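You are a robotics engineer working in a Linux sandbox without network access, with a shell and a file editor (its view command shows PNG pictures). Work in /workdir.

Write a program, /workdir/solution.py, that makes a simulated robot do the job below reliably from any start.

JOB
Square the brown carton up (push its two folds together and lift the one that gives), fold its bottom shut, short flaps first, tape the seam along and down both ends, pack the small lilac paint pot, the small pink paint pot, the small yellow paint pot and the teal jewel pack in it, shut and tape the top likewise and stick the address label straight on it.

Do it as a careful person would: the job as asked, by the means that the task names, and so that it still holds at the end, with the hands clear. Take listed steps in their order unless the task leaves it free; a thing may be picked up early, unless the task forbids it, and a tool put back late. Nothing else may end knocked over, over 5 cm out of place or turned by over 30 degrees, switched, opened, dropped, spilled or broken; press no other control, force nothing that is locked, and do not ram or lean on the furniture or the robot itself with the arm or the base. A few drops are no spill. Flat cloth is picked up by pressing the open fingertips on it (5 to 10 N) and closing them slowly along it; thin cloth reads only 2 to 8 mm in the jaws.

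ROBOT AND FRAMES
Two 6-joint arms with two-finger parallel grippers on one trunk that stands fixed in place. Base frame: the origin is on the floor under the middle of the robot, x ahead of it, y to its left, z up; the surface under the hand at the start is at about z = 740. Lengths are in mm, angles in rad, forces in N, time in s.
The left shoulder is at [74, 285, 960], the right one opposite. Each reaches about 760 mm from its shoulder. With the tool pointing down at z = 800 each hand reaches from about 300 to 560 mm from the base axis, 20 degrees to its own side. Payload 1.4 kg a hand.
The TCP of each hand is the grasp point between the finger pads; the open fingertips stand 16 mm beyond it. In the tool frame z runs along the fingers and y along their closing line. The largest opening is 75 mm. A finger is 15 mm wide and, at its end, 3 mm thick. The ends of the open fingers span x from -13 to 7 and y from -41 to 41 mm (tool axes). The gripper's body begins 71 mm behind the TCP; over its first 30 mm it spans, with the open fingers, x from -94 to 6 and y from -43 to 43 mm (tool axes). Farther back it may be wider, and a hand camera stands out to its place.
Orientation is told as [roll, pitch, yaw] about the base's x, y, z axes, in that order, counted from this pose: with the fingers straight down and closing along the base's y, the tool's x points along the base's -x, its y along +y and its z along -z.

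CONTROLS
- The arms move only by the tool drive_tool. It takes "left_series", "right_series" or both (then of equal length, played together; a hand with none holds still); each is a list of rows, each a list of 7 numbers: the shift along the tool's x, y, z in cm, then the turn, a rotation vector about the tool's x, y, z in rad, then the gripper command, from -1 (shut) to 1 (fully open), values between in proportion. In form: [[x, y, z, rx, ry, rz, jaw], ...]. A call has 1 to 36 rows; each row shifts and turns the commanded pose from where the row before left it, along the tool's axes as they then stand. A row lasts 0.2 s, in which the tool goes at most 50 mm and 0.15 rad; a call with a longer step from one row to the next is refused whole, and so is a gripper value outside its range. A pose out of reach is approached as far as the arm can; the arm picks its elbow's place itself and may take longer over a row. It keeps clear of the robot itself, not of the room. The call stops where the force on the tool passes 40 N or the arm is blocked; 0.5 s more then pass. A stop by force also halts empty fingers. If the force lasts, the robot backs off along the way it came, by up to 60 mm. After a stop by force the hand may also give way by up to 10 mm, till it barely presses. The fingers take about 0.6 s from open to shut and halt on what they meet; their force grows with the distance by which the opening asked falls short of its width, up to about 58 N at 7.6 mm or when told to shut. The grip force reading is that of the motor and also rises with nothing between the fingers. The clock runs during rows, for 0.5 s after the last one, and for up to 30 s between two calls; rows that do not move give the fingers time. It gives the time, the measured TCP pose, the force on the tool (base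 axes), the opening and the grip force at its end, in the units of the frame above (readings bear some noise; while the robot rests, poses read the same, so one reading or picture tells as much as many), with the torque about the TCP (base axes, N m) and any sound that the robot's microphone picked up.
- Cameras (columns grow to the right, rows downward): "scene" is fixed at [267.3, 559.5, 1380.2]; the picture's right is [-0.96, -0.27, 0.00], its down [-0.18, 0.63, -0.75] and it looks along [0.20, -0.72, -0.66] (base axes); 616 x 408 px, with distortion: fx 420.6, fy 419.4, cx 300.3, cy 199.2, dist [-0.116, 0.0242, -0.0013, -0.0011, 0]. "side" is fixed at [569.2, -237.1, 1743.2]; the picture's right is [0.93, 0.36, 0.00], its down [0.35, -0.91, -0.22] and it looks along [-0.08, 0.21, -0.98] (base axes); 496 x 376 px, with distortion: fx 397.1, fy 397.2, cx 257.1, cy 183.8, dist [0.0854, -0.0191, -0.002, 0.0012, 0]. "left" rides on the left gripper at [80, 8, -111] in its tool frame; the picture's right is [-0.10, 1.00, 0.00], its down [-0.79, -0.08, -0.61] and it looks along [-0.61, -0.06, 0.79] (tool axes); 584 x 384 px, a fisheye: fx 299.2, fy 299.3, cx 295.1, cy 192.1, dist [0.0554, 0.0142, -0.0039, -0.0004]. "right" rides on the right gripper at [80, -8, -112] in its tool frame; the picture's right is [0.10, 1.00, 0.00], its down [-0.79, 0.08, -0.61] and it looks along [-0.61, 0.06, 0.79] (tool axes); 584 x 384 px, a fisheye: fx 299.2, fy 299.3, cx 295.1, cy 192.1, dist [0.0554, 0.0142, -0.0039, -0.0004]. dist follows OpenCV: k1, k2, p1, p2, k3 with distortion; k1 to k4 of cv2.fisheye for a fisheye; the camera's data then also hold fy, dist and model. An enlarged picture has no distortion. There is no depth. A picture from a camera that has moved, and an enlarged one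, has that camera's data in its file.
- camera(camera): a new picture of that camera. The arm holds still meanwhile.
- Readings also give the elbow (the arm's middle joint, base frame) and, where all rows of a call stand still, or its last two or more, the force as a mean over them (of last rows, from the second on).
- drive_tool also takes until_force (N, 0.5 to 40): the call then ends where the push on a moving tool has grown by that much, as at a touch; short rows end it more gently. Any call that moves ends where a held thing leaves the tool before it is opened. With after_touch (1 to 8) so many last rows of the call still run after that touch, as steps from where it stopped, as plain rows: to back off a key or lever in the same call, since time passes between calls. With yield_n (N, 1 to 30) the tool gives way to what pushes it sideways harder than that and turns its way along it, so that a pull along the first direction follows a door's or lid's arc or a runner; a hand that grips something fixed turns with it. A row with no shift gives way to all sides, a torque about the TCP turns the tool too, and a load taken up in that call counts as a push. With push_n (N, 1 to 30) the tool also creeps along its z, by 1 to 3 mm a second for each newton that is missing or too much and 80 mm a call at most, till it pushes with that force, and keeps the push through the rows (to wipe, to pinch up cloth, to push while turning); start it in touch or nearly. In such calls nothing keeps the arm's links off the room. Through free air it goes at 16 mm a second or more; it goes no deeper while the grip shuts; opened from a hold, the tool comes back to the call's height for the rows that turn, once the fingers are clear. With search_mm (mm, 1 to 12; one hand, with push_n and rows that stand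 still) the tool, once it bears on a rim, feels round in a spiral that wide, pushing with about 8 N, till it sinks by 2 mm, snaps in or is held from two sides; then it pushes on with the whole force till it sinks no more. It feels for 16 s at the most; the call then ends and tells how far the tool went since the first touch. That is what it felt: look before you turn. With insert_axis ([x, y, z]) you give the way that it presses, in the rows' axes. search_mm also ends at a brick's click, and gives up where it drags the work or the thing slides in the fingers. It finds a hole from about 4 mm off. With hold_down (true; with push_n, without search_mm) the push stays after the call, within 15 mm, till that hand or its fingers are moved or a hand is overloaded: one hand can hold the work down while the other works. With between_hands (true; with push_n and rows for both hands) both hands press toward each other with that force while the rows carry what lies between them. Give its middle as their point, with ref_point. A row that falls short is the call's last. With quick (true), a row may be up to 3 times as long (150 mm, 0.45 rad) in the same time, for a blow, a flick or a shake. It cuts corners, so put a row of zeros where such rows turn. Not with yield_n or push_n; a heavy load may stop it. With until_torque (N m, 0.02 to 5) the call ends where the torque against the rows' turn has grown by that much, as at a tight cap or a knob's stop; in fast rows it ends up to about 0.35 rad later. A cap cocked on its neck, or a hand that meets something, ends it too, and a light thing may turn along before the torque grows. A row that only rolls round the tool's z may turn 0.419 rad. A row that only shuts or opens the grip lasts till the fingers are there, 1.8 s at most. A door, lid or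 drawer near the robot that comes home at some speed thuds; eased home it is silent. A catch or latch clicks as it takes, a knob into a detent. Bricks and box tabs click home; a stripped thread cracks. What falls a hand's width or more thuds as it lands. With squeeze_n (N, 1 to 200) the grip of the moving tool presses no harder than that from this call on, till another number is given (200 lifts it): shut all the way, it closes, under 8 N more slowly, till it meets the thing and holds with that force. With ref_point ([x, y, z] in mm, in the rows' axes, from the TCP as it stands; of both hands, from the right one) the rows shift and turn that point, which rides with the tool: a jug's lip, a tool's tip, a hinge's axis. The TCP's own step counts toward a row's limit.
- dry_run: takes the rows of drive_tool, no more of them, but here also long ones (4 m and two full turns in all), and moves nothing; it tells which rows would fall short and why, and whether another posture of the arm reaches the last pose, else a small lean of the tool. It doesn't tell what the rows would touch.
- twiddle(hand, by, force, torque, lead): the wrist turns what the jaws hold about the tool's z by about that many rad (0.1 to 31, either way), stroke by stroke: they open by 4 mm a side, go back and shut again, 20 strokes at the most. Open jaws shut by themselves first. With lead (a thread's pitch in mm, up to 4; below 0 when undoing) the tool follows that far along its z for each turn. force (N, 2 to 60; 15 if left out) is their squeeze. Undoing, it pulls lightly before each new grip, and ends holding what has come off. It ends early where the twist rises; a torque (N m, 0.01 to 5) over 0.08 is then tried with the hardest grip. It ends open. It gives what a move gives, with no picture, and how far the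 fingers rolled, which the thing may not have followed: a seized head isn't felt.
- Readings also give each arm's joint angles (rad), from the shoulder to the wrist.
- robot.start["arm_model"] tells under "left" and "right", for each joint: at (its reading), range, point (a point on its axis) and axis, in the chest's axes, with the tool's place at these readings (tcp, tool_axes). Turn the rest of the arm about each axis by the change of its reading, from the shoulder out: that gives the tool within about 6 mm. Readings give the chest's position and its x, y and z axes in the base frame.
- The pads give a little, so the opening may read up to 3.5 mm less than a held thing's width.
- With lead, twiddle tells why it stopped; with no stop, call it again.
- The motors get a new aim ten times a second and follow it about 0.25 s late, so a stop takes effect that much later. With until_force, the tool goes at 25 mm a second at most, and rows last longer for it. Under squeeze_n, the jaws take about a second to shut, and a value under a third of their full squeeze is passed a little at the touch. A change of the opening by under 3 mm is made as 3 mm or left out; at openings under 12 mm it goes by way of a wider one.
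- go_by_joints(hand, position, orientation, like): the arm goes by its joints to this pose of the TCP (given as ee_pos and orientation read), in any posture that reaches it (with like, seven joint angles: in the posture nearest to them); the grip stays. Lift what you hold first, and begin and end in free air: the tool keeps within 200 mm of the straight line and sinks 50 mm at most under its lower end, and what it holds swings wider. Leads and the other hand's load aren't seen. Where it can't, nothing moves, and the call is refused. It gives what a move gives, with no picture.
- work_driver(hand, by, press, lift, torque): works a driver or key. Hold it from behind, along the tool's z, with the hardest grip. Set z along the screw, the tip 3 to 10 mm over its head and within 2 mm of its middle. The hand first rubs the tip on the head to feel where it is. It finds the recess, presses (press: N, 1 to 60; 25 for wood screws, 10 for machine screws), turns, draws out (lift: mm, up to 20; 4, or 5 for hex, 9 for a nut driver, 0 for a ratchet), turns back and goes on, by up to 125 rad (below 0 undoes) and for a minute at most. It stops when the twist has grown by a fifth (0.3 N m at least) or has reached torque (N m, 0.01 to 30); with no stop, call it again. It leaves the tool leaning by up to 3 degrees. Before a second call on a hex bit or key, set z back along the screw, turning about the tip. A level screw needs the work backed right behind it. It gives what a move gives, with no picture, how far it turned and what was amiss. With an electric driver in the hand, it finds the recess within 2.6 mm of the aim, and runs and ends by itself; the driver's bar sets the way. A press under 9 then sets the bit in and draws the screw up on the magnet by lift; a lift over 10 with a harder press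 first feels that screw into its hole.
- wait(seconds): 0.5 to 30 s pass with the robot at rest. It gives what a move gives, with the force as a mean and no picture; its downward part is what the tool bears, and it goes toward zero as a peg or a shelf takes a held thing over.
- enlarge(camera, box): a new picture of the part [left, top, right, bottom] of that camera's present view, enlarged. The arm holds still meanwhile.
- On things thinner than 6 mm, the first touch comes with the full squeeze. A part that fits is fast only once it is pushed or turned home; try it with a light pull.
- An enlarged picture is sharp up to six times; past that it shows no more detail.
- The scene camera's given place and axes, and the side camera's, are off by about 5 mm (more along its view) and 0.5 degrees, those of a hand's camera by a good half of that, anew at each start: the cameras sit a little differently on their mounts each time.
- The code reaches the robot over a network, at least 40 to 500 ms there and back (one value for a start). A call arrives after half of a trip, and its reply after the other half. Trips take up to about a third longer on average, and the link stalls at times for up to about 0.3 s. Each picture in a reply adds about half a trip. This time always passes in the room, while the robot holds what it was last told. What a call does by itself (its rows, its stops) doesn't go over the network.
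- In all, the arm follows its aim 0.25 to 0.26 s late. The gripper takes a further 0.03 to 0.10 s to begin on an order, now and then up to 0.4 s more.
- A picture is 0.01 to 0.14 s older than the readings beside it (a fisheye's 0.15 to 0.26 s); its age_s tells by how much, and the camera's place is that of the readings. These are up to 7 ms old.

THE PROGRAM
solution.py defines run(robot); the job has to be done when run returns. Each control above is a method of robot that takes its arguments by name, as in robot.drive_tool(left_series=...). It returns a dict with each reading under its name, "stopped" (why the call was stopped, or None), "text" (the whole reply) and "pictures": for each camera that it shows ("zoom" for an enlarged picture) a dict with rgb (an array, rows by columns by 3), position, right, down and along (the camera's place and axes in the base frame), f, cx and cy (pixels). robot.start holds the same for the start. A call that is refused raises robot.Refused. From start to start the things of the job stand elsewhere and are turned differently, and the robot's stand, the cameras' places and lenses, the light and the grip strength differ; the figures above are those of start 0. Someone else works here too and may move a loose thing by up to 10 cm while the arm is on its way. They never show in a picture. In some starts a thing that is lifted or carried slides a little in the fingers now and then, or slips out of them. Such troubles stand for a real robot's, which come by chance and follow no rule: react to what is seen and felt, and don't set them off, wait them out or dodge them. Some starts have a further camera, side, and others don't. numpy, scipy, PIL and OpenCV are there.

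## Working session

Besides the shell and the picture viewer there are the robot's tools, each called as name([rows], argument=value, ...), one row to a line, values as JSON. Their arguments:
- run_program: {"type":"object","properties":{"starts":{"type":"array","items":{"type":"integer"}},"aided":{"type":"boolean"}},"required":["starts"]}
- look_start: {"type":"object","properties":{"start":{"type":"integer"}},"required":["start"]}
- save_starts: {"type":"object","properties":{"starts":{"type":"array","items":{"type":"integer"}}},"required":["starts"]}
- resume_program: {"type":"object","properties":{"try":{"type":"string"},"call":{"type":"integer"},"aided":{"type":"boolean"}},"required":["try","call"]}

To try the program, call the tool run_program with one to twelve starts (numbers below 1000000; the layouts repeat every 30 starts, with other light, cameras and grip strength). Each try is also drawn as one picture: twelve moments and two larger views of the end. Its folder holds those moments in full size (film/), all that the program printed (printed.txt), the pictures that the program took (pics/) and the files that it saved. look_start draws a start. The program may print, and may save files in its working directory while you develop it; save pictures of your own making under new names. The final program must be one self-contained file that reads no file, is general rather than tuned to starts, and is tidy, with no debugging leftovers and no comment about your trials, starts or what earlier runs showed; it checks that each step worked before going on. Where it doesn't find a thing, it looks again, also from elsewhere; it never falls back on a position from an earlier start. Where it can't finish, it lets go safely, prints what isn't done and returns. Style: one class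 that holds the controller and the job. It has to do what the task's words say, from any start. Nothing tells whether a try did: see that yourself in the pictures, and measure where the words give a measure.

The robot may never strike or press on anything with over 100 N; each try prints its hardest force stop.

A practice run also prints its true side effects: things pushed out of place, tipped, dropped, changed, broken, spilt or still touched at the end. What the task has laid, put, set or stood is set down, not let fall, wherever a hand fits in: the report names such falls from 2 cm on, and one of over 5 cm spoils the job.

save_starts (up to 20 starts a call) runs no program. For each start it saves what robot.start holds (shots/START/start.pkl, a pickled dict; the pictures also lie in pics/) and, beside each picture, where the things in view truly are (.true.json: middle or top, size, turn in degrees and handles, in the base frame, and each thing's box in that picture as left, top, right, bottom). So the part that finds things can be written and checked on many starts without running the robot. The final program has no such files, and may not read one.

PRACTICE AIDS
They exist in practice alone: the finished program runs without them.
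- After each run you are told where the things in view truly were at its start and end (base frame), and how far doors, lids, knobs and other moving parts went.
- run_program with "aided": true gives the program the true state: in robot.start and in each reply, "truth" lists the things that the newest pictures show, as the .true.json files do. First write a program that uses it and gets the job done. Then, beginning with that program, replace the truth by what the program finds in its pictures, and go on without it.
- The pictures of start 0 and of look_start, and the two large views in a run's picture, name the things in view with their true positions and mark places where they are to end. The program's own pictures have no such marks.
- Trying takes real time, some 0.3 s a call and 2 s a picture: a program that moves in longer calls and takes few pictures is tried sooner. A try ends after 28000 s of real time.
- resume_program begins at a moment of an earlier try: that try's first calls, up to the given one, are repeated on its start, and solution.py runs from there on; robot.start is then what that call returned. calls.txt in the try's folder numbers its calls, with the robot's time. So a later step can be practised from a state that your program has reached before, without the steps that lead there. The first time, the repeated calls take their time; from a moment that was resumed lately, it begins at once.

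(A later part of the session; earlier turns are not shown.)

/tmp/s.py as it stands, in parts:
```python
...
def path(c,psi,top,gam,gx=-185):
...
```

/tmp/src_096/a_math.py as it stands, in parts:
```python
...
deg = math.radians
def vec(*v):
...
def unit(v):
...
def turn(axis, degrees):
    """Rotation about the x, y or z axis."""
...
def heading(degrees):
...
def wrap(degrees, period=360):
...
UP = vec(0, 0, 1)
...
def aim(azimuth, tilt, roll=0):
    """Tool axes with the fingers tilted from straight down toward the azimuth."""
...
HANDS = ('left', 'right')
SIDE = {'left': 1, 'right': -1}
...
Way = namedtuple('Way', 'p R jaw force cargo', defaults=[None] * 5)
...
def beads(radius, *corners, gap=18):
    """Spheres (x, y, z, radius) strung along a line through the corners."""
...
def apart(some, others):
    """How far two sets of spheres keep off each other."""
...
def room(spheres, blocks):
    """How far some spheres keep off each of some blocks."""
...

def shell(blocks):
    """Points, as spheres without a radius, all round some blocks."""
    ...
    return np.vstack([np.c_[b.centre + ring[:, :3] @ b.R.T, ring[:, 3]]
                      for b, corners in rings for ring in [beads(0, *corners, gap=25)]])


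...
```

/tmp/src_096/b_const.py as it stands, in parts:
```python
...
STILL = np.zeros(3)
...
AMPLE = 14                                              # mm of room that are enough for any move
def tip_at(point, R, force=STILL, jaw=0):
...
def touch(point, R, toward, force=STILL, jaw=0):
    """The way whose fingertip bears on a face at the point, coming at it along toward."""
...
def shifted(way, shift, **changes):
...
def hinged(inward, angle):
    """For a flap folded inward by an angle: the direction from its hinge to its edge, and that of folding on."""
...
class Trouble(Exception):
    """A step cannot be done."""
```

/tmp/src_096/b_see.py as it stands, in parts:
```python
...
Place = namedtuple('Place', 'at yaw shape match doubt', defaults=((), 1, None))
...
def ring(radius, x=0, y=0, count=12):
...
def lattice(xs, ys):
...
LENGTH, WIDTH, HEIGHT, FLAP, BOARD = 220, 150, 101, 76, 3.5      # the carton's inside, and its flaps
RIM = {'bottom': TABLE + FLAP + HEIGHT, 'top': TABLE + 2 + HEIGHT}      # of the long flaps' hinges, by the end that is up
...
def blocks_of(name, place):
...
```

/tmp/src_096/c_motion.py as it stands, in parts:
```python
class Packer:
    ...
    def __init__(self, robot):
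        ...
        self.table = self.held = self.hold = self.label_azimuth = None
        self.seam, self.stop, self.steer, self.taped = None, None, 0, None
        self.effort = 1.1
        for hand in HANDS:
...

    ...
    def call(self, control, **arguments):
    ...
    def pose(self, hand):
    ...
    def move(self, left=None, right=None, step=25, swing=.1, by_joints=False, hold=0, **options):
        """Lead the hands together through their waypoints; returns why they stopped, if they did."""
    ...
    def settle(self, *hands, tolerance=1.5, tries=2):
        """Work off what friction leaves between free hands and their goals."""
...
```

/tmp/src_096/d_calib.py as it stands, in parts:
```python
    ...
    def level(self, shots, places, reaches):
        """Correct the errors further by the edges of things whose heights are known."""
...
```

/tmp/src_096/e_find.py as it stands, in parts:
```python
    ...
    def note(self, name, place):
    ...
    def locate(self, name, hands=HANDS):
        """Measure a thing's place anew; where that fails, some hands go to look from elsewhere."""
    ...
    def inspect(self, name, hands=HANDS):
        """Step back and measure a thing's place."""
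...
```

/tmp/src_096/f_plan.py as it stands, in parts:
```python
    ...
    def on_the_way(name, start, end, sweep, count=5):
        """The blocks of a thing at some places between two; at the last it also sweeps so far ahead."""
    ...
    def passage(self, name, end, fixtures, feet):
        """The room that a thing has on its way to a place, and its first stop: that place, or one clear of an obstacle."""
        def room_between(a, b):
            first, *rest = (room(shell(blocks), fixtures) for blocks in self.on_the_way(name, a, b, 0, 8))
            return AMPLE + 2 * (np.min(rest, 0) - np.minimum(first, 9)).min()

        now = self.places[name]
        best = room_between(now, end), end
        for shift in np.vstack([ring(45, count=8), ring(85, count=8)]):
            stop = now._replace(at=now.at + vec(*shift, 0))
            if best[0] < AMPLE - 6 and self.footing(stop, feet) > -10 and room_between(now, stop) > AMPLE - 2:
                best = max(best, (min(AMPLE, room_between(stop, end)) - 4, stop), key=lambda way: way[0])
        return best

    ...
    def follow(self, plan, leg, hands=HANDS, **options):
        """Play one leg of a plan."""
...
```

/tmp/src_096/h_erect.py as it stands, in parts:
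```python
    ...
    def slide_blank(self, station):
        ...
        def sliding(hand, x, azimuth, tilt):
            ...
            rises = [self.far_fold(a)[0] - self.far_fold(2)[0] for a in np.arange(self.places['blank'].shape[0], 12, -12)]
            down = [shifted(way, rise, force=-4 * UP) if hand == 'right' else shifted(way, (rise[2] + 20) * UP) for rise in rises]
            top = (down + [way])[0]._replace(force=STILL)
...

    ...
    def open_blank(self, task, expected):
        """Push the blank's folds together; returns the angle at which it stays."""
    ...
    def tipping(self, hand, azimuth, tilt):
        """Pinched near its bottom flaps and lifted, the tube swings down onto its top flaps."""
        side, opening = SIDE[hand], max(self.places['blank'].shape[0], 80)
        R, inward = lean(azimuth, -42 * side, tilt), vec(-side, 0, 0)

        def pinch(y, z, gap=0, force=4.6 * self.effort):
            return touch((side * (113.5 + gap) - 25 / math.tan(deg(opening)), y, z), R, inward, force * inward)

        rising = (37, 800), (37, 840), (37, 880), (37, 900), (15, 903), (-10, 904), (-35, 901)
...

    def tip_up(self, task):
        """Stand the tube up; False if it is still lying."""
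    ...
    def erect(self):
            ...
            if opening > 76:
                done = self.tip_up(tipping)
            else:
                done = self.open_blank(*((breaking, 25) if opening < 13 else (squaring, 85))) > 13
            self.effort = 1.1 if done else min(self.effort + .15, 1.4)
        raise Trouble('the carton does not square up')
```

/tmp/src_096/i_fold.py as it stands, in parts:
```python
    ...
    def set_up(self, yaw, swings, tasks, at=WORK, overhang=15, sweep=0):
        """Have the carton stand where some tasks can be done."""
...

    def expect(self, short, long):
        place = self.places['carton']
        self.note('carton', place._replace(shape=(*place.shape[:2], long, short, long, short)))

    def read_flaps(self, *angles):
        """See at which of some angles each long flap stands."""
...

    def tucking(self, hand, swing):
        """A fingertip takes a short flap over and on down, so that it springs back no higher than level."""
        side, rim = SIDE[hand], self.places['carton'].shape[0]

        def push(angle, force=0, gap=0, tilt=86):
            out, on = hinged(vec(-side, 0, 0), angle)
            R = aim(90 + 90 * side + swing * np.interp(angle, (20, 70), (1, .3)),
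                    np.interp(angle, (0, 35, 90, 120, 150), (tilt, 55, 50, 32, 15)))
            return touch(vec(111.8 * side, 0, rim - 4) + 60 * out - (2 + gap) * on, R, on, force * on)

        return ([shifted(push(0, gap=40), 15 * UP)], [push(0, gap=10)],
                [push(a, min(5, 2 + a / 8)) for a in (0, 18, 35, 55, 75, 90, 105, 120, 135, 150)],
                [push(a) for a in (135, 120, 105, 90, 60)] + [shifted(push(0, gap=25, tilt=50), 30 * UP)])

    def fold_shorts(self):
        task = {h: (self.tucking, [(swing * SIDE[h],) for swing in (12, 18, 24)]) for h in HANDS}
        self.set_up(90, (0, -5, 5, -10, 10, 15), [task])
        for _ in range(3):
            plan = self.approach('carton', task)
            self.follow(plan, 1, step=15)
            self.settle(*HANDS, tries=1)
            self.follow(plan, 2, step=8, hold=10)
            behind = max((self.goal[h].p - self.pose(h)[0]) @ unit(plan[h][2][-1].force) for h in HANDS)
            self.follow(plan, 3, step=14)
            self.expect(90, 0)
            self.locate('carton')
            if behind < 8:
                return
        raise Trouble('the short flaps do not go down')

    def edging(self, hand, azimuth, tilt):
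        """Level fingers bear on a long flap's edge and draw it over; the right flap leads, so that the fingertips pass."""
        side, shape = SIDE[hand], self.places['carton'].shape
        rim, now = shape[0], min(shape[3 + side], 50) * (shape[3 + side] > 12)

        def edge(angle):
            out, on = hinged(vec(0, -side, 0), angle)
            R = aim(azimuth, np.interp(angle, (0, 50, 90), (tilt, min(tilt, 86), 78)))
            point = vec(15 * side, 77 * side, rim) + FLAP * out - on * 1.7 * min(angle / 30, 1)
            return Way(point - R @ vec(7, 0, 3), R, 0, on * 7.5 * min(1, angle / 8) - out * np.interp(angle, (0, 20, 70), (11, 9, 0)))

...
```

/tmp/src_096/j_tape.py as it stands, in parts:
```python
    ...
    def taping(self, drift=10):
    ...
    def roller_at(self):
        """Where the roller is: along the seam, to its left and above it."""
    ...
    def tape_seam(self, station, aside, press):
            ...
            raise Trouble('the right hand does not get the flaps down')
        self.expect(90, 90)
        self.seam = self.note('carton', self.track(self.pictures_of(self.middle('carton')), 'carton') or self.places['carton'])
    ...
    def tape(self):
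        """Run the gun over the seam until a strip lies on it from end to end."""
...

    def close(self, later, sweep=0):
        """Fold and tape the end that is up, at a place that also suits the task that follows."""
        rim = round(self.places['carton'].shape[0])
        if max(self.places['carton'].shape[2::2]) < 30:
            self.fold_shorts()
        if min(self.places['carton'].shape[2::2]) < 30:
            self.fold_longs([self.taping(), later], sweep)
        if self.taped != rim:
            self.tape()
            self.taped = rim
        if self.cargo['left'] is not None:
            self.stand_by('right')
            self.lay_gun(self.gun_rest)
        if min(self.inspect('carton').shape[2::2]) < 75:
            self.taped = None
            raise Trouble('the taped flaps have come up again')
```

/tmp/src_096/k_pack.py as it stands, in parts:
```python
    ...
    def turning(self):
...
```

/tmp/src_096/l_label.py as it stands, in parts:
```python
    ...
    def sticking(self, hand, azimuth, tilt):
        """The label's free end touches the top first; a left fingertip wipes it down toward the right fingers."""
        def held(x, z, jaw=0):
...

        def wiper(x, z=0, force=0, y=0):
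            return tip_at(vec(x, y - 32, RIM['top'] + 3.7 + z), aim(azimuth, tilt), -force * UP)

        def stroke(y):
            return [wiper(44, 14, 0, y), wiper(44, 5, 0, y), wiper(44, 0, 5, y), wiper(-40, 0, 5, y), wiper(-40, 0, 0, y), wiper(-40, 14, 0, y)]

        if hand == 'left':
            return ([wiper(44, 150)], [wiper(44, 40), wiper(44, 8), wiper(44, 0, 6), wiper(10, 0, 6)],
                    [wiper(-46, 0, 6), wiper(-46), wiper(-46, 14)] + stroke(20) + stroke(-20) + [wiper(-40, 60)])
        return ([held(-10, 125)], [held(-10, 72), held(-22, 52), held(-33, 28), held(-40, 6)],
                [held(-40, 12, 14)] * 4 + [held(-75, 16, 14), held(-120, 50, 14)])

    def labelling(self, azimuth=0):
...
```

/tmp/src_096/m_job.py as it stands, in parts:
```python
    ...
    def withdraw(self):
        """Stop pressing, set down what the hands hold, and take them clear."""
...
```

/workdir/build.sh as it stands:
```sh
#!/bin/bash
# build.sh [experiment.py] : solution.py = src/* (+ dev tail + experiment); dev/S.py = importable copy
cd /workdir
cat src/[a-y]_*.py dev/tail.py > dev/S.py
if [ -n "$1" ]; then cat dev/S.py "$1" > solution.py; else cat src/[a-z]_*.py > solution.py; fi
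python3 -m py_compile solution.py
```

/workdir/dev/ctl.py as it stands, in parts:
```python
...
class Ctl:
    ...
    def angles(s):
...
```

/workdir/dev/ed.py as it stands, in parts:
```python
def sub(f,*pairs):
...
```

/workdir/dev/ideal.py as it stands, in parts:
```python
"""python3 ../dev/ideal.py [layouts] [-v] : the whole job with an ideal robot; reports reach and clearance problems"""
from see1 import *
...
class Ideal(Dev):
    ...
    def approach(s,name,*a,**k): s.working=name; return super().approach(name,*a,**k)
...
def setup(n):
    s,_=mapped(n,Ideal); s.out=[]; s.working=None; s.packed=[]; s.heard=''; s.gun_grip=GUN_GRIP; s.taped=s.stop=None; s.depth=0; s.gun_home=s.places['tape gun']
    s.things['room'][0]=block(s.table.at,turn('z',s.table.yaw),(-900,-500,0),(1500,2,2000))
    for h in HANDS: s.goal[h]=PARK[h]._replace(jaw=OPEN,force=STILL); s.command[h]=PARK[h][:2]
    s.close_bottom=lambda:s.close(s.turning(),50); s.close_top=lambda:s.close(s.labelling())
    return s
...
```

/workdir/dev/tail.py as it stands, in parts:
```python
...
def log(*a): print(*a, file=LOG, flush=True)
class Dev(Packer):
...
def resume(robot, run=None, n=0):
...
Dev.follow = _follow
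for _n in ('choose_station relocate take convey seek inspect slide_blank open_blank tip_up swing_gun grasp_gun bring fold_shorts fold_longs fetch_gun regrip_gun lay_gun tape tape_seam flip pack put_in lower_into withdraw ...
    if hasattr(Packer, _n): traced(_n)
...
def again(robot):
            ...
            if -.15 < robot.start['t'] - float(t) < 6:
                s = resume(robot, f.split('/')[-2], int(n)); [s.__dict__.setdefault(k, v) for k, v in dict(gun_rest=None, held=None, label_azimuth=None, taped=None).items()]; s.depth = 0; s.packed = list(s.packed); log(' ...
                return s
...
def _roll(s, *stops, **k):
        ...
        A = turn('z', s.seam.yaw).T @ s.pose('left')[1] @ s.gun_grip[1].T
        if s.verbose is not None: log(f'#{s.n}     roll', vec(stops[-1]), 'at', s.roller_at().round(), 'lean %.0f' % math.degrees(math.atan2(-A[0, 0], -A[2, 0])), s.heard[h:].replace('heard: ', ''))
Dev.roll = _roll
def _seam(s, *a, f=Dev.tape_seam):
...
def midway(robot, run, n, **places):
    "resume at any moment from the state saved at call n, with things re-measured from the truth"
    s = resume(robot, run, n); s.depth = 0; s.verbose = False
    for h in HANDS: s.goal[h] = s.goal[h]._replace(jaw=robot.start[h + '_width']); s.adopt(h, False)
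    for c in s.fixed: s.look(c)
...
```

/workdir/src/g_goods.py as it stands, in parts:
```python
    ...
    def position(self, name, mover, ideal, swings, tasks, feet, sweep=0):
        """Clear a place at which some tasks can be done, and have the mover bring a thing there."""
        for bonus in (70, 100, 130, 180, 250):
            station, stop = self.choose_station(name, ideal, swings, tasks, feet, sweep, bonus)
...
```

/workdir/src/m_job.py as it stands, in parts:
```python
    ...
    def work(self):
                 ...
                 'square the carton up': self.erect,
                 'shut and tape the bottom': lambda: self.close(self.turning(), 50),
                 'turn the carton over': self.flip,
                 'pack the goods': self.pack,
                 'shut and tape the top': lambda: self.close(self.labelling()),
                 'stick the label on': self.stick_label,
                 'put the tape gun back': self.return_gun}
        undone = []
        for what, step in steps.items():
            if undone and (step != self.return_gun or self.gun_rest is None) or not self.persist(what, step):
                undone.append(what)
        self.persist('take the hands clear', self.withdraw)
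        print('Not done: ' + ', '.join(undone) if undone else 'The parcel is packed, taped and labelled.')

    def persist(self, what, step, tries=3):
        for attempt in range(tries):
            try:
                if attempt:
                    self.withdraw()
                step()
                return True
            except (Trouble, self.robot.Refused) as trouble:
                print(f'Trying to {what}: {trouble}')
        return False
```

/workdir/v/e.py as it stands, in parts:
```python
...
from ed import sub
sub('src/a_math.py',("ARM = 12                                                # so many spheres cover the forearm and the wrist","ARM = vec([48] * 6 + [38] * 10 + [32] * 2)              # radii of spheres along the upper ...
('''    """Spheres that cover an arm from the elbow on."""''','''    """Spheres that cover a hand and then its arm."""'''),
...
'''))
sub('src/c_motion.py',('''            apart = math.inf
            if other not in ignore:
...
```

```bash
cd /workdir && python3 - <<'E'
import sys; sys.path.insert(0,'dev')
from ed import sub
s=open('src/i_fold.py').read()
a=s.index("    def tucking(self"); 
s=s[:a]+'''    def tucking(self, hand, swing):
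        """A fingertip takes a short flap over and on down, so that it springs back no higher than level."""
        side, rim = SIDE[hand], self.places['carton'].shape[0]

        def push(angle, force=0, gap=0, tilt=86):
            out, on = hinged(vec(-side, 0, 0), angle)
            R = aim(90 + 90 * side + swing * np.interp(angle, (20, 70), (1, .3)),
                    np.interp(angle, (0, 35, 90, 120, 150), (tilt, 55, 50, 32, 15)))
            return touch(vec(111.8 * side, 0, rim - 4) + 60 * out - (2 + gap) * on, R, on, force * on)

        return ([shifted(push(0, gap=40), 15 * UP)], [push(0, gap=10)], [push(0, 2), push(18, 4), push(35, 5)],
                [push(a, 5) for a in (55, 75, 90, 105, 120, 135, 150)],
                [push(a) for a in (135, 120, 105, 90, 60)] + [shifted(push(0, gap=25, tilt=50), 30 * UP)])

    def lag(self, plan, leg):
        """How far a hand has stayed behind at the end of a leg, in the direction in which it pushes."""
        return max((legs[leg][-1].p - self.pose(h)[0]) @ unit(legs[leg][-1].force) for h, legs in plan.items())

    def fold_shorts(self):
        """Fold both short flaps in together; long flaps that lean into their way are first drawn apart."""
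        task, blocked = {h: (self.tucking, [(swing * SIDE[h],) for swing in (12, 18, 24)]) for h in HANDS}, False
        for _ in range(4):
            if blocked or max(self.places['carton'].shape[2::2]) > 4.5:
                self.spread()
            self.set_up(90, (0, -5, 5, -10, 10, 15), [task])
            plan = self.approach('carton', task)
            self.follow(plan, 1, step=15)
            self.settle(*HANDS, tries=1)
            blocked = self.follow(plan, 2, step=8, hold=2) or self.lag(plan, 2) > 15
            if blocked:
                self.move(**{h: legs[1] + legs[0] for h, legs in plan.items()}, step=12)
                self.inspect('carton')
                continue
            folded = not self.follow(plan, 3, step=8, hold=10) and self.lag(plan, 3) < 8
            self.follow(plan, 4, step=14)
            self.expect(short=90)
            self.locate('carton')
            if folded:
                return
        raise Trouble('the short flaps do not go down')

    def edging(self, hand, angles, azimuth, tilt):
        """Level fingers bear on a long flap's edge and draw it through some angles."""
        side, shape = SIDE[hand], self.places['carton'].shape
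        rim, now = shape[0], min(shape[3 + side], 50)

        def edge(angle):
            out, on = hinged(vec(0, -side, 0), angle)
            R = aim(azimuth, np.interp(angle, (68, 90), (tilt, 78)))
            point = vec(15 * side, 77 * side, rim) + FLAP * out - on * np.interp(angle, (0, 30), (0, 1.7))
            draw = 7.5 * np.clip((angle - now) / (8 + .6 * max(now, 0)), -.5, 1)
            return Way(point - R @ vec(7, 0, 3), R, 0, on * draw - out * np.interp(angle, (0, 20, 70), (11, 9, 0)))

        first, last = edge(now), edge(angles[-1])
        return ([shifted(first, 48 * UP, force=STILL)], [shifted(first, 9 * UP, force=STILL)], [first],
                [edge(max(angle, now) if angle > 0 else angle) for angle in angles],
                [shifted(last, shift, force=STILL) for shift in (20 * UP, vec(0, 0, 30 + angles[-1] / 2))])

    def drawing(self, *angles):
        return {h: (self.edging, [(angles, azimuth, tilt) for tilt in (92, 86) for azimuth in azimuths])
                for h, azimuths in zip(HANDS, ((-90, -78, -102, -66), (66, 59, 53)))}

    def draw_longs(self, task):
        """Draw both long flaps together; returns by how much each hand has stayed too high."""
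        plan = self.approach('carton', task)
        self.follow(plan, 1, step=15, hold=1)
        self.settle(*HANDS)
        self.follow(plan, 2, hold=1)
        self.follow(plan, 3, step=6, hold=10)
        above = vec([self.pose(h)[0][2] - plan[h][3][-1].p[2] for h in HANDS])
        self.follow(plan, 4, step=14)
        return above

    def spread(self):
        task = self.drawing(-5, -10, -14)
        self.set_up(28, range(-12, 19, 6), [task])
        self.draw_longs(task)
        self.expect(long=-5)
        self.inspect('carton')

    def fold_longs(self, later, sweep):
        """Crease both long flaps shut together; they spring back about half way."""
        task = self.drawing(8, 16, 26, 38, 50, 62, 76, 90)
        for _ in range(3):
            self.set_up(28, range(-12, 19, 6), [task, *later], sweep=sweep)
            above = self.draw_longs(task)
            self.expect(long=47)
            self.inspect('carton')
            if -9 < above.min() and above.max() < 27:
                return self.expect(long=47)
            self.read_flaps(47, 30, 5)
        raise Trouble('the long flaps do not fold')

'''
open('src/i_fold.py','w').write(s)
sub('src/i_fold.py',('''    def expect(self, short, long):
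        place = self.places['carton']
        self.note('carton', place._replace(shape=(*place.shape[:2], long, short, long, short)))
''','''    def expect(self, short=None, long=None):
        """Note the angle at which the short or the long flaps should now stand."""
        place = self.places['carton']
        flaps = [old if new is None else new for old, new in zip(place.shape[2:], (long, short) * 2)]
        self.note('carton', place._replace(shape=(*place.shape[:2], *flaps)))
'''))
sub('src/j_tape.py',("self.expect(90, 90)","self.expect(long=90)"),
('''    def close(self, later, sweep=0):
        """Fold and tape the end that is up, at a place that also suits the task that follows."""
        rim = round(self.places['carton'].shape[0])
        if max(self.places['carton'].shape[2::2]) < 30:
            self.fold_shorts()
        if min(self.places['carton'].shape[2::2]) < 30:
            self.fold_longs([self.taping(), later], sweep)
        if self.taped != rim:
            self.tape()
            self.taped = rim
''','''    def close(self, end, later, sweep=0):
        """Fold and tape the end that is up, at a place that also suits the task that follows."""
        steps = self.fold_shorts, lambda: self.fold_longs([self.taping(), later], sweep), self.tape
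        if self.closed[end] == 2:
            self.inspect('carton')
            self.read_flaps(5, 47, 90)
            self.closed[end] -= min(self.places['carton'].shape[2::2]) < 30
        for step in steps[self.closed[end]:]:
            step()
            self.closed[end] += 1
'''),
('''        if min(self.inspect('carton').shape[2::2]) < 75:
            self.taped = None
''','''        self.expect(long=90)
        if min(self.inspect('carton').shape[2::2]) < 75:
            self.closed[end] = 2
'''))
sub('src/b_const.py',("self.seam, self.stop, self.steer, self.taped = None, None, 0, None\n        self.effort = 1.1","self.seam, self.stop, self.steer = None, None, 0\n        self.closed, self.effort, self.slips = {'bottom': 0, 'top': 0}, 1.1, 0")) if 'self.effort' in open('src/b_const.py').read() else sub('src/c_motion.py',("self.seam, self.stop, self.steer, self.taped = None, None, 0, None\n        self.effort = 1.1","self.seam, self.stop, self.steer = None, None, 0\n        self.closed, self.effort, self.slips = {'bottom': 0, 'top': 0}, 1.1, 0"))
sub('src/m_job.py',("self.close(self.turning(), 50)","self.close('bottom', self.turning(), 50)"),("self.close(self.labelling())","self.close('top', self.labelling())"))
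sub('src/h_erect.py',('''        """Pinched near its bottom flaps and lifted, the tube swings down onto its top flaps."""
''','''        """Pinched near its bottom flaps and lifted, the tube swings down onto its top flaps.

        The right fingertip presses a little higher than the left one, which keeps the tube from folding up again.
        """
'''),
('''        def pinch(y, z, gap=0, force=4.6 * self.effort):
            return touch((side * (113.5 + gap) - 25 / math.tan(deg(opening)), y, z), R, inward, force * inward)
''','''        def pinch(y, z, gap=0, force=min(4.3 + .35 * self.slips, 5)):
            higher = np.interp(z, (820, 900), (min(8 + 2 * self.slips, 12), 0)) * (hand == 'right')
            return touch((side * (113.5 + gap) - 25 / math.tan(deg(opening)), y, z + higher), R, inward, force * inward)
'''),
('''                done = self.tip_up(tipping)
            else:
                done = self.open_blank(*((breaking, 25) if opening < 13 else (squaring, 85))) > 13
            self.effort = 1.1 if done else min(self.effort + .15, 1.4)
''','''                self.slips += not self.tip_up(tipping)
            else:
                opened = self.open_blank(*((breaking, 25) if opening < 13 else (squaring, 85))) > 13
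                self.effort = 1.1 if opened else min(self.effort + .15, 1.4)
'''),
("else shifted(way, (rise[2] + 20) * UP) for rise in rises]","else shifted(way, rise + 20 * UP) for rise in rises]"))
sub('dev/ideal.py',("s.taped=s.stop=None","s.stop=None; s.closed={'bottom':0,'top':0}; s.slips=0"),("s.close(s.turning(),50)","s.close('bottom',s.turning(),50)"),("s.close(s.labelling())","s.close('top',s.labelling())"))
E
grep -n "taped\|effort" src/*.py dev/tail.py | cut -c1-150; cat src/d_calib.py | sed -n 1,60p
```

```text
src/c_motion.py:17:        self.closed, self.effort, self.slips = {'bottom': 0, 'top': 0}, 1.1, 0
src/h_erect.py:53:            legs[3][:2] = [first._replace(force=first.force * share) for share in (.4, self.effort)]
src/h_erect.py:59:                [wedge(9, self.far_fold(9)[1] * .4)] + [wedge(a, self.far_fold(a)[1] * (self.effort if a == 9 else 1)) for a in risi
src/h_erect.py:158:                self.effort = 1.1 if opened else min(self.effort + .15, 1.4)
src/j_tape.py:302:            raise Trouble('the taped flaps have come up again')
src/k_pack.py:5:        """Pinched near its near end, the carton swings down, is set on its far edge and rolls on onto its taped bottom."""
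src/m_job.py:42:        print('Not done: ' + ', '.join(undone) if undone else 'The parcel is packed, taped and labelled.')
dev/tail.py:139:                s = resume(robot, f.split('/')[-2], int(n)); [s.__dict__.setdefault(k, v) for k, v in dict(gun_rest=None, held=None, l
    # ------------------------------------------------------------ calibration

    def snap(self, name):
        """A picture with its camera's place as told, and the joints at that moment."""
        view = make_view(name, self.call('camera', camera=name)['pictures'][name])
        return view, self.joints(name) if name in HANDS else None

    def tinted(self, shot):
        view, joints = shot
        return view._replace(tint=tints(view.rgb) - self.cast[view.name]), joints

    def place(self, shot, error=None):
        """A shot's view with the camera where it truly is."""
        view, joints = shot
        error = self.error[view.name] if error is None else error
        if joints is None:
            return view._replace(at=view.at + error[:3], R=rot(error[3:6]) @ view.R)
        p, R = self.true_pose(view.name, joints, error)
        offset, axes = self.mount[view.name]
        return view._replace(at=p + R @ (offset + error[12:15]), R=R @ rot(error[15:]) @ axes)

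    def look(self, name):
        return self.place(self.tinted(self.snap(name)))

    def survey(self):
        """Pictures of the table from the fixed cameras and from many postures of both arms."""
        shots = [self.snap(name) for name in self.fixed]
        for postures in zip(*SURVEY.values()):
            self.swing_to(*(Way(*chain(h, vec(q))[:2], OPEN) for h, q in zip(HANDS, postures)), hold=5)
            shots += [self.snap(h) for h in HANDS]
        return shots

    def find_fingers(self, hand, shots):
        """Note which pixels the open fingers leave clear; returns the rays to their tips."""
        views = [view for view, _ in shots if view.name == hand]
        grey = np.sort([cv2.cvtColor(view.rgb, cv2.COLOR_RGB2GRAY) for view in views], 0)[-2].astype(np.float32)
        own = views[0]._replace(at=self.mount[hand][0], R=self.mount[hand][1])
        rays = []
        for tip in FINGERTIPS:
            points = grid(tip + vec(0, -12, 16), vec(0, .25, 0), vec(0, 0, -.25), 97, 140)
            patch = lookup(grey, project(own, points), cv2.INTER_CUBIC)
            dark, light = np.percentile(patch[-20:], 10), np.median(patch[:60])
            blobs = ndimage.label(patch < (dark + light) / 2)[0]
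            finger = blobs == np.bincount(blobs[-1], blobs[-1] > 0).argmax()
            top = np.argmax(finger.sum(1) >= 4)
            column = np.nonzero(finger[top:top + 8])[1].mean()
            rays.append(sight(own, project(own, points[top, round(column)])))
        blobs = ndimage.label(grey < np.median(grey) * .6)[0]
        fingers = np.isin(blobs, [blobs[tuple(project(own, tip - 25 * UP)[::-1].astype(int))] for tip in FINGERTIPS])
        shadow = np.maximum.accumulate(fingers & (blobs > 0), 0)
        self.clear[hand] = cv2.erode((~shadow).astype(np.uint8), disc(4))
        return vec(rays)

    def features(self, view, plane):
        """Landmarks of a view as they lie on a plane: their points and descriptors."""
        origin, across, down, *_ = plane
        pixels = project(view, grid(*plane))
        grey = lookup(cv2.cvtColor(view.rgb, cv2.COLOR_RGB2GRAY), pixels, cv2.INTER_CUBIC)
        clear = self.clear.get(view.name, np.ones(view.rgb.shape[:2], np.uint8))
        sift = cv2.SIFT_create(contrastThreshold=.015)
```

```bash
cd /workdir && python3 - <<'E'
import sys; sys.path.insert(0,'dev')
from ed import sub
sub('src/i_fold.py',('''        first, last = edge(now), edge(angles[-1])
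''','''        first, last, clear = edge(now), edge(angles[-1]), np.interp(angles[-1], (0, 90), (35, 75))
'''),('''for shift in (20 * UP, vec(0, 0, 30 + angles[-1] / 2))])''','''for shift in (20 * UP, clear * UP, vec(0, 70 * side, clear + 20))])'''),
('''            self.expect(long=47)
            self.inspect('carton')
            if -9 < above.min() and above.max() < 27:
                return self.expect(long=47)
            self.read_flaps(47, 30, 5)
''','''            if -9 < above.min() and above.max() < 27:
                self.expect(long=47)
                return self.inspect('carton')
            self.read_flaps(47, 5)
            self.inspect('carton')
'''))
sub('src/j_tape.py',("        self.expect(long=90)\n        if min(self.inspect","        if min(self.inspect"))
sub('src/a_math.py',('''def shell(blocks):''','''def shell(blocks, gap=25):'''),("beads(0, *corners, gap=25)","beads(0, *corners, gap=gap)"))
sub('src/f_plan.py',('''        def room_between(a, b):
            first, *rest = (room(shell(blocks), fixtures) for blocks in self.on_the_way(name, a, b, 0, 8))
            return AMPLE + 2 * (np.min(rest, 0) - np.minimum(first, 9)).min()

        now = self.places[name]
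        best = room_between(now, end), end
        for shift in np.vstack([ring(45, count=8), ring(85, count=8)]):
            stop = now._replace(at=now.at + vec(*shift, 0))
''','''        def room_between(a, b):
            first, *rest = (room(np.c_[at + own[:, :3] @ turn('z', yaw).T, own[:, 3]], fixtures)
                            for at, yaw in zip(np.linspace(a.at, b.at, 14), np.linspace(a.yaw, b.yaw, 14)))
            return AMPLE + 2 * (np.min(rest, 0) - np.minimum(first, 14)).min()

        now = self.places[name]
        own, best = shell(blocks_of(name, now._replace(at=STILL, yaw=0)), 8), None
        best = room_between(now, end), end
        for shift, yaw in itertools.product(np.vstack([(0, 0), ring(45, count=8), ring(85, count=8)]), (end.yaw, now.yaw)):
            stop = now._replace(at=now.at + vec(*shift, 0), yaw=yaw)
'''),("        own, best = shell(blocks_of(name, now._replace(at=STILL, yaw=0)), 8), None\n","        own = shell(blocks_of(name, now._replace(at=STILL, yaw=0)), 8)\n"))
sub('src/g_goods.py',("for bonus in (70, 100, 130, 180, 250):","for bonus in (70, 100, 130, 160, 200, 250, 300, 300):"))
sub('src/l_label.py',('''a left fingertip wipes it down toward the right fingers.''','''a left fingertip presses it down toward the right fingers.'''),
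('''        def wiper(x, z=0, force=0, y=0):
            return tip_at(vec(x, y - 32, RIM['top'] + 3.7 + z), aim(azimuth, tilt), -force * UP)

        def stroke(y):
            return [wiper(44, 14, 0, y), wiper(44, 5, 0, y), wiper(44, 0, 5, y), wiper(-40, 0, 5, y), wiper(-40, 0, 0, y), wiper(-40, 14, 0, y)]

        if hand == 'left':
            return ([wiper(44, 150)], [wiper(44, 40), wiper(44, 8), wiper(44, 0, 6), wiper(10, 0, 6)],
                    [wiper(-46, 0, 6), wiper(-46), wiper(-46, 14)] + stroke(20) + stroke(-20) + [wiper(-40, 60)])
''','''        def finger(x, y, z, force=0):
            return tip_at(vec(x, y - 32, RIM['top'] + 3.7 + z), aim(azimuth, tilt), -force * UP)

        def dabs(*spots):
            return [finger(*spot, z, force) for spot in spots for z, force in ((14, 0), (3, 0), (0, 6), (0, 6), (3, 0), (14, 0))]

        if hand == 'left':
            return ([finger(46, 0, 150)], [finger(46, 0, 40)] + dabs((46, 0), (28, 0), (10, 0))[:-2],
                    dabs((10, 0), (-10, 0), (-28, 0), (-44, 0), *lattice((-44, -14, 16, 46), (23, -23)))[4:] + [finger(46, -23, 60)])
'''))
s=open('src/m_job.py').read()
a=s.index("        undone = []")
s=s[:a]+'''        undone = []
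        for what, step in steps.items():
            if undone and (step != self.return_gun or self.gun_rest is None) or not self.persist(what, step):
                undone.append(what)
        self.cargo['right'] = self.cargo['right'] if self.held else None
        self.persist('take the hands clear', self.withdraw)
        print('Not done: ' + ', '.join(undone) if undone else 'The parcel is packed, taped and labelled.')

    def persist(self, what, step, tries=3):
        for _ in range(tries):
            try:
                if self.upset:
                    self.withdraw()
                self.upset = False
                step()
                return True
            except Exception as trouble:
                print(f'Trying to {what}: {trouble}')
                self.upset = True
        return False
'''
open('src/m_job.py','w').write(s)
sub('src/c_motion.py',("{'bottom': 0, 'top': 0}, 1.1, 0","{'bottom': 0, 'top': 0}, 1.1, 0\n        self.upset = False"))
sub('dev/tail.py',("dict(gun_rest=None, held=None, label_azimuth=None, taped=None)","dict(gun_rest=None, held=None, label_azimuth=None, slips=0, upset=False, closed={'bottom': 0, 'top': 0})"),
("s = resume(robot, run, n); s.depth = 0; s.verbose = False\n","s = resume(robot, run, n); s.depth = 0; s.verbose = False; s.slips = 0; s.upset = False; s.__dict__.setdefault('closed', {'bottom': 0, 'top': 0})\n"),
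("bring fold_shorts fold_longs","bring spread fold_shorts fold_longs"),
("""        if s.verbose is not None: log(f'#{s.n}     roll', vec(stops[-1]), 'at', s.roller_at().round(), 'lean %.0f' % math.degrees(math.atan2(-A[0, 0], -A[2, 0])), s.heard[h:].replace('heard: ', ''))
""","""        if s.verbose is not None: log(f'#{s.n}     roll', vec(stops[-1]), 'at', s.roller_at().round(), 'lean %.0f' % math.degrees(math.atan2(-A[0, 0], -A[2, 0])), s.heard[h:].replace('heard: ', ''), true_roller(s) if tuple(stops[-1][:2]) in ((-126, -26), (-50, 12), (76, 12), (125, -36)) and s.verbose is not None else '')
def true_roller(s):
    try:
        heard = s.heard; s.call('camera', camera='scene'); s.heard = heard; T = s.fresh; end = 'top' if s.places['carton'].shape[0] < 880 else 'bottom'
        a, b = (vec(s.T[f'brown carton {w} {end} flap']['centre']) for w in ('front', 'back')); Y = s.seam.yaw + wrap(s.T['brown carton']['yaw'] + 90 * (abs(wrap(s.T['brown carton']['yaw'] - s.seam.yaw, 180)) > 45) - s.seam.yaw, 180)
        n = heading(Y + 90); g = T['red tape gun']; c, h = vec(g['centre']), vec(g['handles'][0]); m = (a + b) / 2
        return 'TRUE y %.1f roll %.1f seamerr %.1f yaw %.1f' % ((c - m) @ n - 1.52 * (h - c) @ n, (h - c) @ n, (s.seam.at - m) @ n, s.seam.yaw - Y)
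    except Exception as e: return repr(e)
"""))
E
./build.sh x/e2.py && cd v && export OMP_NUM_THREADS=1 && time python3 ../dev/ideal.py 0 1 2 3 4 5 6 7 8 9 10 11 12 13 24 2>&1 | cut -c1-900
```

```text
== 0: sim 1154 cpu 30: erect(375 30 87°)14 cpu12; reloc lilac(460 -258>460 -380); reloc yellow(529 -183>440 -300); longs(400 20 28°)14; 0.8; h_gun(408 464 70°)14; pack(380 -40 35°)14; pack(380 -40 52°)14; 0.4; 0.9; horts(400 20 90°)14; longs(400 20 28°)14; 0.8
== 1: sim 1143 cpu 31: erect(400 -19 87°)13 cpu11; reloc pink(356 -227>300 -460); horts(400 3 90°)14; longs(400 3 22°)14; 0.9; h_gun(383 415 70°)14; pack(380 -57 35°)14; pack(380 -57 52°)14; 0.4; 0.9; horts(400 3 90°)14; longs(400 3 22°)14; 0.9
== 2: sim 1204 cpu 56: erect(350 -68 79°)5 cpu21; reloc jewel(218 -329>560 -320); reloc yellow(332 -301>320 -520); erect(350 -68 79°)5 stay; horts(400 -17 90°)14; longs(375 -17 22°)14; 0.7; h_gun(333 365 86°)14 cpu6; pack(380 -77 35°)14; pack(380 -77 52°)14; 0.4; 0.9; horts(400 -17 90°)14; longs(400 8 28°)12; 0.8
== 3: sim 1151 cpu 33: erect(475 -19 87°)11 cpu13; reloc pink(308 -103>380 -460); horts(400 3 90°)14; longs(400 3 22°)14; 0.9; h_gun(408 415 78°)14; pack(380 -57 35°)14; pack(380 -57 52°)14; 0.4; 0.9; horts(400 -22 90°)14; longs(400 3 22°)14; 0.9
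== 4: sim 1216 cpu 55: erect(400 120 110°)10 via(403 165 155°) cpu32; reloc pink(517 -125>540 -200); erect(400 95 110°)14; horts(425 45 90°)14; longs(425 45 28°)14; 0.8; h_gun(360 528 85°)14; pack(405 10 35°)14; pack(405 10 52°)14; 0.4; 0.9; reloc jewel(702 -155>540 -200); reloc lilac(753 -102>540 -200); horts(425 45 90°)14; longs(425 45 28°)14; 0.8
== 5: sim 1210 cpu 44: erect(425 31 95°)13 cpu21; reloc yellow(341 -266>360 -320); reloc pink(471 -241>420 -420); reloc jewel(259 -111>320 -420); horts(400 20 90°)14; longs(400 20 28°)14; 0.8;  !draw_longs[4] l:cmdarm-1 r:cmdarm-1; h_gun(408 440 70°)14; pack(380 -40 35°)14; pack(380 -40 52°)14; 0.4; 0.9; horts(400 20 85°)14; longs(400 20 28°)14; 0.8;  !draw_longs[4] l:cmdarm-0 r:cmdarm-0
== 6: sim 1191 cpu 54: erect(425 120 118°)14 via(349 131 149°) cpu32; reloc jewel(528 -150>560 -220); erect(425 120 118°)14; horts(425 45 90°)14; longs(425 45 28°)13; 1.0; h_gun(360 528 85°)14; pack(405 10 35°)14; pack(405 10 52°)14; 0.4; 0.9; reloc pink(706 -60>540 -200); horts(425 45 90°)14; longs(425 45 28°)14; 0.8
== 7: sim 1123 cpu 25: erect(375 56 103°)11; horts(400 4 90°)14; longs(400 4 22°)14; 0.9; h_gun(408 414 78°)14; pack(380 -56 35°)14; pack(380 -56 52°)14; 0.4; 0.9; horts(400 -21 90°)14;  !fold_shorts[4] l:cmdarm-2 r:cmdarm-2; longs(400 4 22°)14; 0.9;  !draw_longs[4] l:cmdarm-1 r:cmdarm-1
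== 8: sim 1174 cpu 26: erect(400 5 103°)14 cpu7; reloc lilac(391 -262>320 -400); reloc yellow(267 -148>360 -340); horts(400 19 90°)14; longs(400 19 28°)14; 0.8; h_gun(408 439 70°)14; pack(380 -41 35°)14; pack(380 -41 52°)14; 0.4; 0.9; horts(400 19 85°)14; longs(400 19 28°)14; 0.8
== 9: sim 1170 cpu 31: erect(400 -45 87°)14 cpu11; reloc jewel(286 -304>380 -440); reloc pink(409 -321>480 -400); horts(400 1 90°)14; longs(400 26 28°)14; 0.8; h_gun(358 414 78°)14; pack(380 -59 35°)14; pack(380 -59 52°)14; 0.4; 0.9; horts(400 1 90°)14; longs(400 1 22°)14; 0.9
== 10: sim 1130 cpu 31: erect(450 30 111°)7 cpu12; erect(450 30 111°)7 stay; horts(400 2 90°)14; longs(425 27 28°)14; 0.8; h_gun(433 414 70°)14; pack(405 -58 35°)14; pack(405 -58 52°)14; 0.4; 0.9; horts(400 -23 90°)14; longs(425 27 28°)14; 1.0
== 11: sim 1168 cpu 42: erect(375 -21 79°)14 via(381 13 79°) cpu15; reloc lilac(273 -182>340 -460); erect(375 -21 79°)14 cpu8; horts(400 2 90°)14; longs(400 27 28°)14; 0.8; h_gun(359 413 70°)14; pack(380 -58 35°)14; pack(380 -58 52°)14; 0.4; 0.2; 0.7; horts(400 2 90°)14; longs(400 27 28°)14; 0.8
== 12: sim 1236 cpu 179: erect(350 144 101°)-7 via(369 218 142°) cpu107; reloc pink(462 -84>540 -200); erect(350 144 101°)-7 cpu51; erect(400 94 101°)14; horts(400 45 95°)14; longs(400 45 28°)14; 0.9; h_gun(360 528 85°)14; pack(405 10 35°)14; reloc lilac(599 -68>540 -200); pack(405 10 52°)14; 0.4; 0.9;  !take[2] r:label-13;  !grip r:label-8; reloc yellow(750 -80>540 -200); horts(400 45 95°)14; longs(400 45 28°)14; 0.9
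== 13: sim 1145 cpu 20: erect(400 5 95°)14; reloc lilac(339 -239>500 -420); horts(400 19 90°)14; longs(400 19 28°)14; 0.8; h_gun(408 464 70°)14; pack(380 -41 35°)14; pack(380 -41 52°)14; 0.4; 0.9; horts(400 19 90°)14; longs(400 19 28°)14; 0.8
== 24: sim 1115 cpu 19: erect(425 6 103°)14; horts(400 20 90°)14; longs(400 20 28°)14; 0.8; h_gun(408 465 70°)14; pack(380 -15 35°)14; pack(380 -15 52°)14; 0.4; 0.3; 0.8; horts(400 20 90°)14; longs(400 20 28°)14; 0.8
real	6m35.102s
user	11m16.191s
sys	0m0.362s
```

```bash
cd /workdir && cat > x/t2.py <<'E'
def run(robot):
    if '_start18' in os.getcwd():
        s = midway(robot, '096_start18', 30, blank=Place(vec(439, -53, 0), 109, (94,))); spying(s); carry_on(s, 1, 1)
    else:
        s = again(robot); s.closed = {'bottom': 3, 'top': 0}; spying(s); s.verbose = False; carry_on(s)
        if len(s.done) == 8:
            with contextlib.suppress(Exception): walls_seen(s)
E
./build.sh x/t2.py
```

```text
(no output)
```

resume_program(try="096_start18", call=165, aided=true)

```text
start 18: the program ran to its end; ended at 418 s after 26 calls; force stops 0; side effects: none; picture: runs/098_start18/film.png
truly, at the start (base frame, mm): brown carton middle [509.0, -22.0, 742.0], turned -100.0 degrees; small lilac paint pot middle [370.0, -329.0, 759.0], turned 95.0 degrees; brown carton inside top [465.0, -15.0, 818.0], turned -100.0 degrees; small pink paint pot middle [297.0, -229.0, 759.0], turned -137.0 degrees; small yellow paint pot middle [472.0, -331.0, 759.0], turned 10.0 degrees; teal jewel pack middle [389.0, -432.0, 753.0], turned 148.0 degrees; address label middle [496.0, -452.0, 815.0], turned -97.0 degrees; brown carton front bottom flap middle [421.0, -7.0, 742.0], turned to 0.0 degrees (shut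 90.0, open 0.0); brown carton left bottom flap middle [431.0, 27.0, 748.0], turned to 0.0 degrees (shut 90.0, open 0.0); brown carton back bottom flap middle [396.0, -155.0, 751.0], turned to 0.0 degrees (shut 90.0, open 0.0); brown carton right bottom flap middle [394.0, -190.0, 744.0], turned to -0.0 degrees (shut 90.0, open 0.0); label feeder middle [522.0, -455.0, 777.0], turned -97.0 degrees; brown carton left wall middle [515.0, 12.0, 748.0], turned to 2.0 degrees (shut 90.0, open 0.0); brown carton right wall middle [477.0, -205.0, 744.0], turned to 2.0 degrees (shut 90.0, open 0.0); brown carton back wall middle [483.0, -170.0, 751.0], turned to 178.0 degrees (shut 90.0, open 0.0); red tape gun middle [481.0, 215.0, 769.0], turned 8.0 degrees
truly, at the end (base frame, mm): brown carton middle [447.0, -48.0, 866.0], turned -71.0 degrees; small lilac paint pot middle [305.0, -500.0, 759.0], turned 121.0 degrees; brown carton inside top [519.0, -23.0, 911.0], turned -71.0 degrees; small pink paint pot middle [297.0, -229.0, 759.0], turned -137.0 degrees; small yellow paint pot middle [302.0, -361.0, 759.0], turned -2.0 degrees; teal jewel pack middle [389.0, -432.0, 753.0], turned 148.0 degrees; address label middle [496.0, -452.0, 815.0], turned -97.0 degrees; brown carton left bottom flap middle [484.0, 79.0, 951.0], turned to -0.0 degrees (shut 90.0, open 0.0); brown carton front bottom flap middle [447.0, -48.0, 955.0], turned to 0.1 degrees (shut 90.0, open 0.0); brown carton left wall middle [484.0, 79.0, 866.0], turned to 87.1 degrees (shut 90.0, open 0.0); brown carton right bottom flap middle [557.0, -132.0, 951.0], turned to 0.0 degrees (shut 90.0, open 0.0); brown carton back bottom flap middle [594.0, -5.0, 955.0], turned to 0.0 degrees (shut 90.0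, open 0.0); brown carton right wall middle [558.0, -132.0, 866.0], turned to 87.1 degrees (shut 90.0, open 0.0); brown carton left top flap middle [484.0, 79.0, 782.0], turned to -0.0 degrees (shut 90.0, open 0.0); brown carton front top flap middle [448.0, -48.0, 778.0], turned to 1.4 degrees (shut 90.0, open 0.0); brown carton back wall middle [594.0, -5.0, 866.0], turned to 92.9 degrees (shut 90.0, open 0.0)
truly, parts that move: brown carton front bottom flap turns from 90 (shut) to 0 (open) degrees: 0 at the start, 0 to 0.1 on the way, 0.1 at the end; brown carton left bottom flap turns from 90 (shut) to 0 (open) degrees: 0 at the start, 0 to 0 on the way, -0 at the end; brown carton back bottom flap turns from 90 (shut) to 0 (open) degrees: 0 at the start, 0 to 0 on the way, 0 at the end; brown carton right bottom flap turns from 90 (shut) to 0 (open) degrees: -0 at the start, -0 to -0 on the way, 0 at the end; brown carton left wall turns from 90 (shut) to 0 (open) degrees: 2 at the start, 2 to 92.8 on the way, 87.1 at the end; brown carton right wall turns from 90 (shut) to 0 (open) degrees: 2 at the start, 2 to 92.8 on the way, 87.1 at the end; brown carton back wall turns from 90 (shut) to 0 (open) degrees: 178 at the start, 87.2 to 178 on the way, 92.9 at the end; brown carton back top flap turns from 90 (shut) to 0 (open) degrees: 0 at the start, 0 to 0 on the way, 0 at the end
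The parcel is packed, taped and labelled.
```

resume_program(try="096_start41", call=663, aided=true)

```text
start 41: the program ran to its end; ended at 1736 s after 468 calls; force stops 1, the hardest at 40 N; side effects: none; picture: runs/099_start41/film.png
truly, at the start (base frame, mm): brown carton middle [382.0, 15.0, 742.0], turned -53.0 degrees; small lilac paint pot middle [276.0, -183.0, 759.0], turned -1.0 degrees; brown carton inside top [346.0, -12.0, 818.0], turned -53.0 degrees; small pink paint pot middle [287.0, -400.0, 759.0], turned -91.0 degrees; small yellow paint pot middle [436.0, -459.0, 759.0], turned -169.0 degrees; teal jewel pack middle [400.0, -367.0, 753.0], turned -2.0 degrees; address label middle [539.0, -335.0, 815.0], turned -99.0 degrees; brown carton left bottom flap middle [293.0, -8.0, 748.0], turned to 0.0 degrees (shut 90.0, open 0.0); brown carton front bottom flap middle [311.0, -39.0, 742.0], turned to 0.0 degrees (shut 90.0, open 0.0); brown carton left wall middle [361.0, 43.0, 748.0], turned to 2.0 degrees (shut 90.0, open 0.0); brown carton left top flap middle [429.0, 94.0, 748.0], turned to 0.0 degrees (shut 90.0, open 0.0); brown carton back bottom flap middle [401.0, -158.0, 751.0], turned to 0.0 degrees (shut 90.0, open 0.0); brown carton front top flap middle [453.0, 68.0, 742.0], turned to 0.0 degrees (shut 90.0, open 0.0); brown carton back wall middle [472.0, -105.0, 751.0], turned to 178.0 degrees (shut 90.0, open 0.0); brown carton right bottom flap middle [425.0, -184.0, 744.0], turned to -0.0 degrees (shut 90.0, open 0.0); brown carton back top flap middle [543.0, -52.0, 751.0], turned to 0.0 degrees (shut 90.0, open 0.0)
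truly, at the end (base frame, mm): brown carton middle [433.0, -45.0, 792.0], turned -157.0 degrees; address label middle [421.0, 6.0, 845.0], turned -67.0 degrees; red tape gun middle [432.0, 275.0, 769.0], turned 8.0 degrees; brown carton back wall middle [371.0, 96.0, 792.0], turned to 90.9 degrees (shut 90.0, open 0.0); brown carton back top flap middle [386.0, 60.0, 843.0], turned to 90.5 degrees (shut 90.0, open 0.0); label feeder middle [565.0, -339.0, 777.0], turned -99.0 degrees; brown carton right wall middle [299.0, -18.0, 792.0], turned to 89.1 degrees (shut 90.0, open 0.0); brown carton right top flap middle [334.0, -3.0, 836.0], turned to 94.4 degrees (shut 90.0, open 0.0); folded teal t-shirt middle [563.0, 495.0, 771.0], turned -89.0 degrees
truly, parts that move: brown carton left bottom flap turns from 90 (shut) to 0 (open) degrees: 0 at the start, 0 to 166.1 on the way, 89.7 at the end; brown carton front bottom flap turns from 90 (shut) to 0 (open) degrees: 0 at the start, -0.4 to 90.6 on the way, 90 at the end; brown carton left wall turns from 90 (shut) to 0 (open) degrees: 2 at the start, 2 to 135 on the way, 89.1 at the end; brown carton left top flap turns from 90 (shut) to 0 (open) degrees: 0 at the start, 0 to 166.7 on the way, 94.6 at the end; brown carton back bottom flap turns from 90 (shut) to 0 (open) degrees: 0 at the start, 0 to 90.4 on the way, 90 at the end; brown carton front top flap turns from 90 (shut) to 0 (open) degrees: 0 at the start, -10.2 to 90.6 on the way, 90.3 at the end; brown carton back wall turns from 90 (shut) to 0 (open) degrees: 178 at the start, 45 to 178 on the way, 90.9 at the end; brown carton right bottom flap turns from 90 (shut) to 0 (open) degrees: -0 at the start, -0 to 160.3 on the way, 89.7 at the end
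Taping once more: the tape does not stick down the far wall
Taping once more: the left hand cannot get at the carton
Taping once more: the left hand cannot get at the carton
Taping once more: the left hand cannot get at the carton
Taping once more: the left hand cannot get at the carton
Trying to shut and tape the top: the tape does not stick
The parcel is packed, taped and labelled.
```

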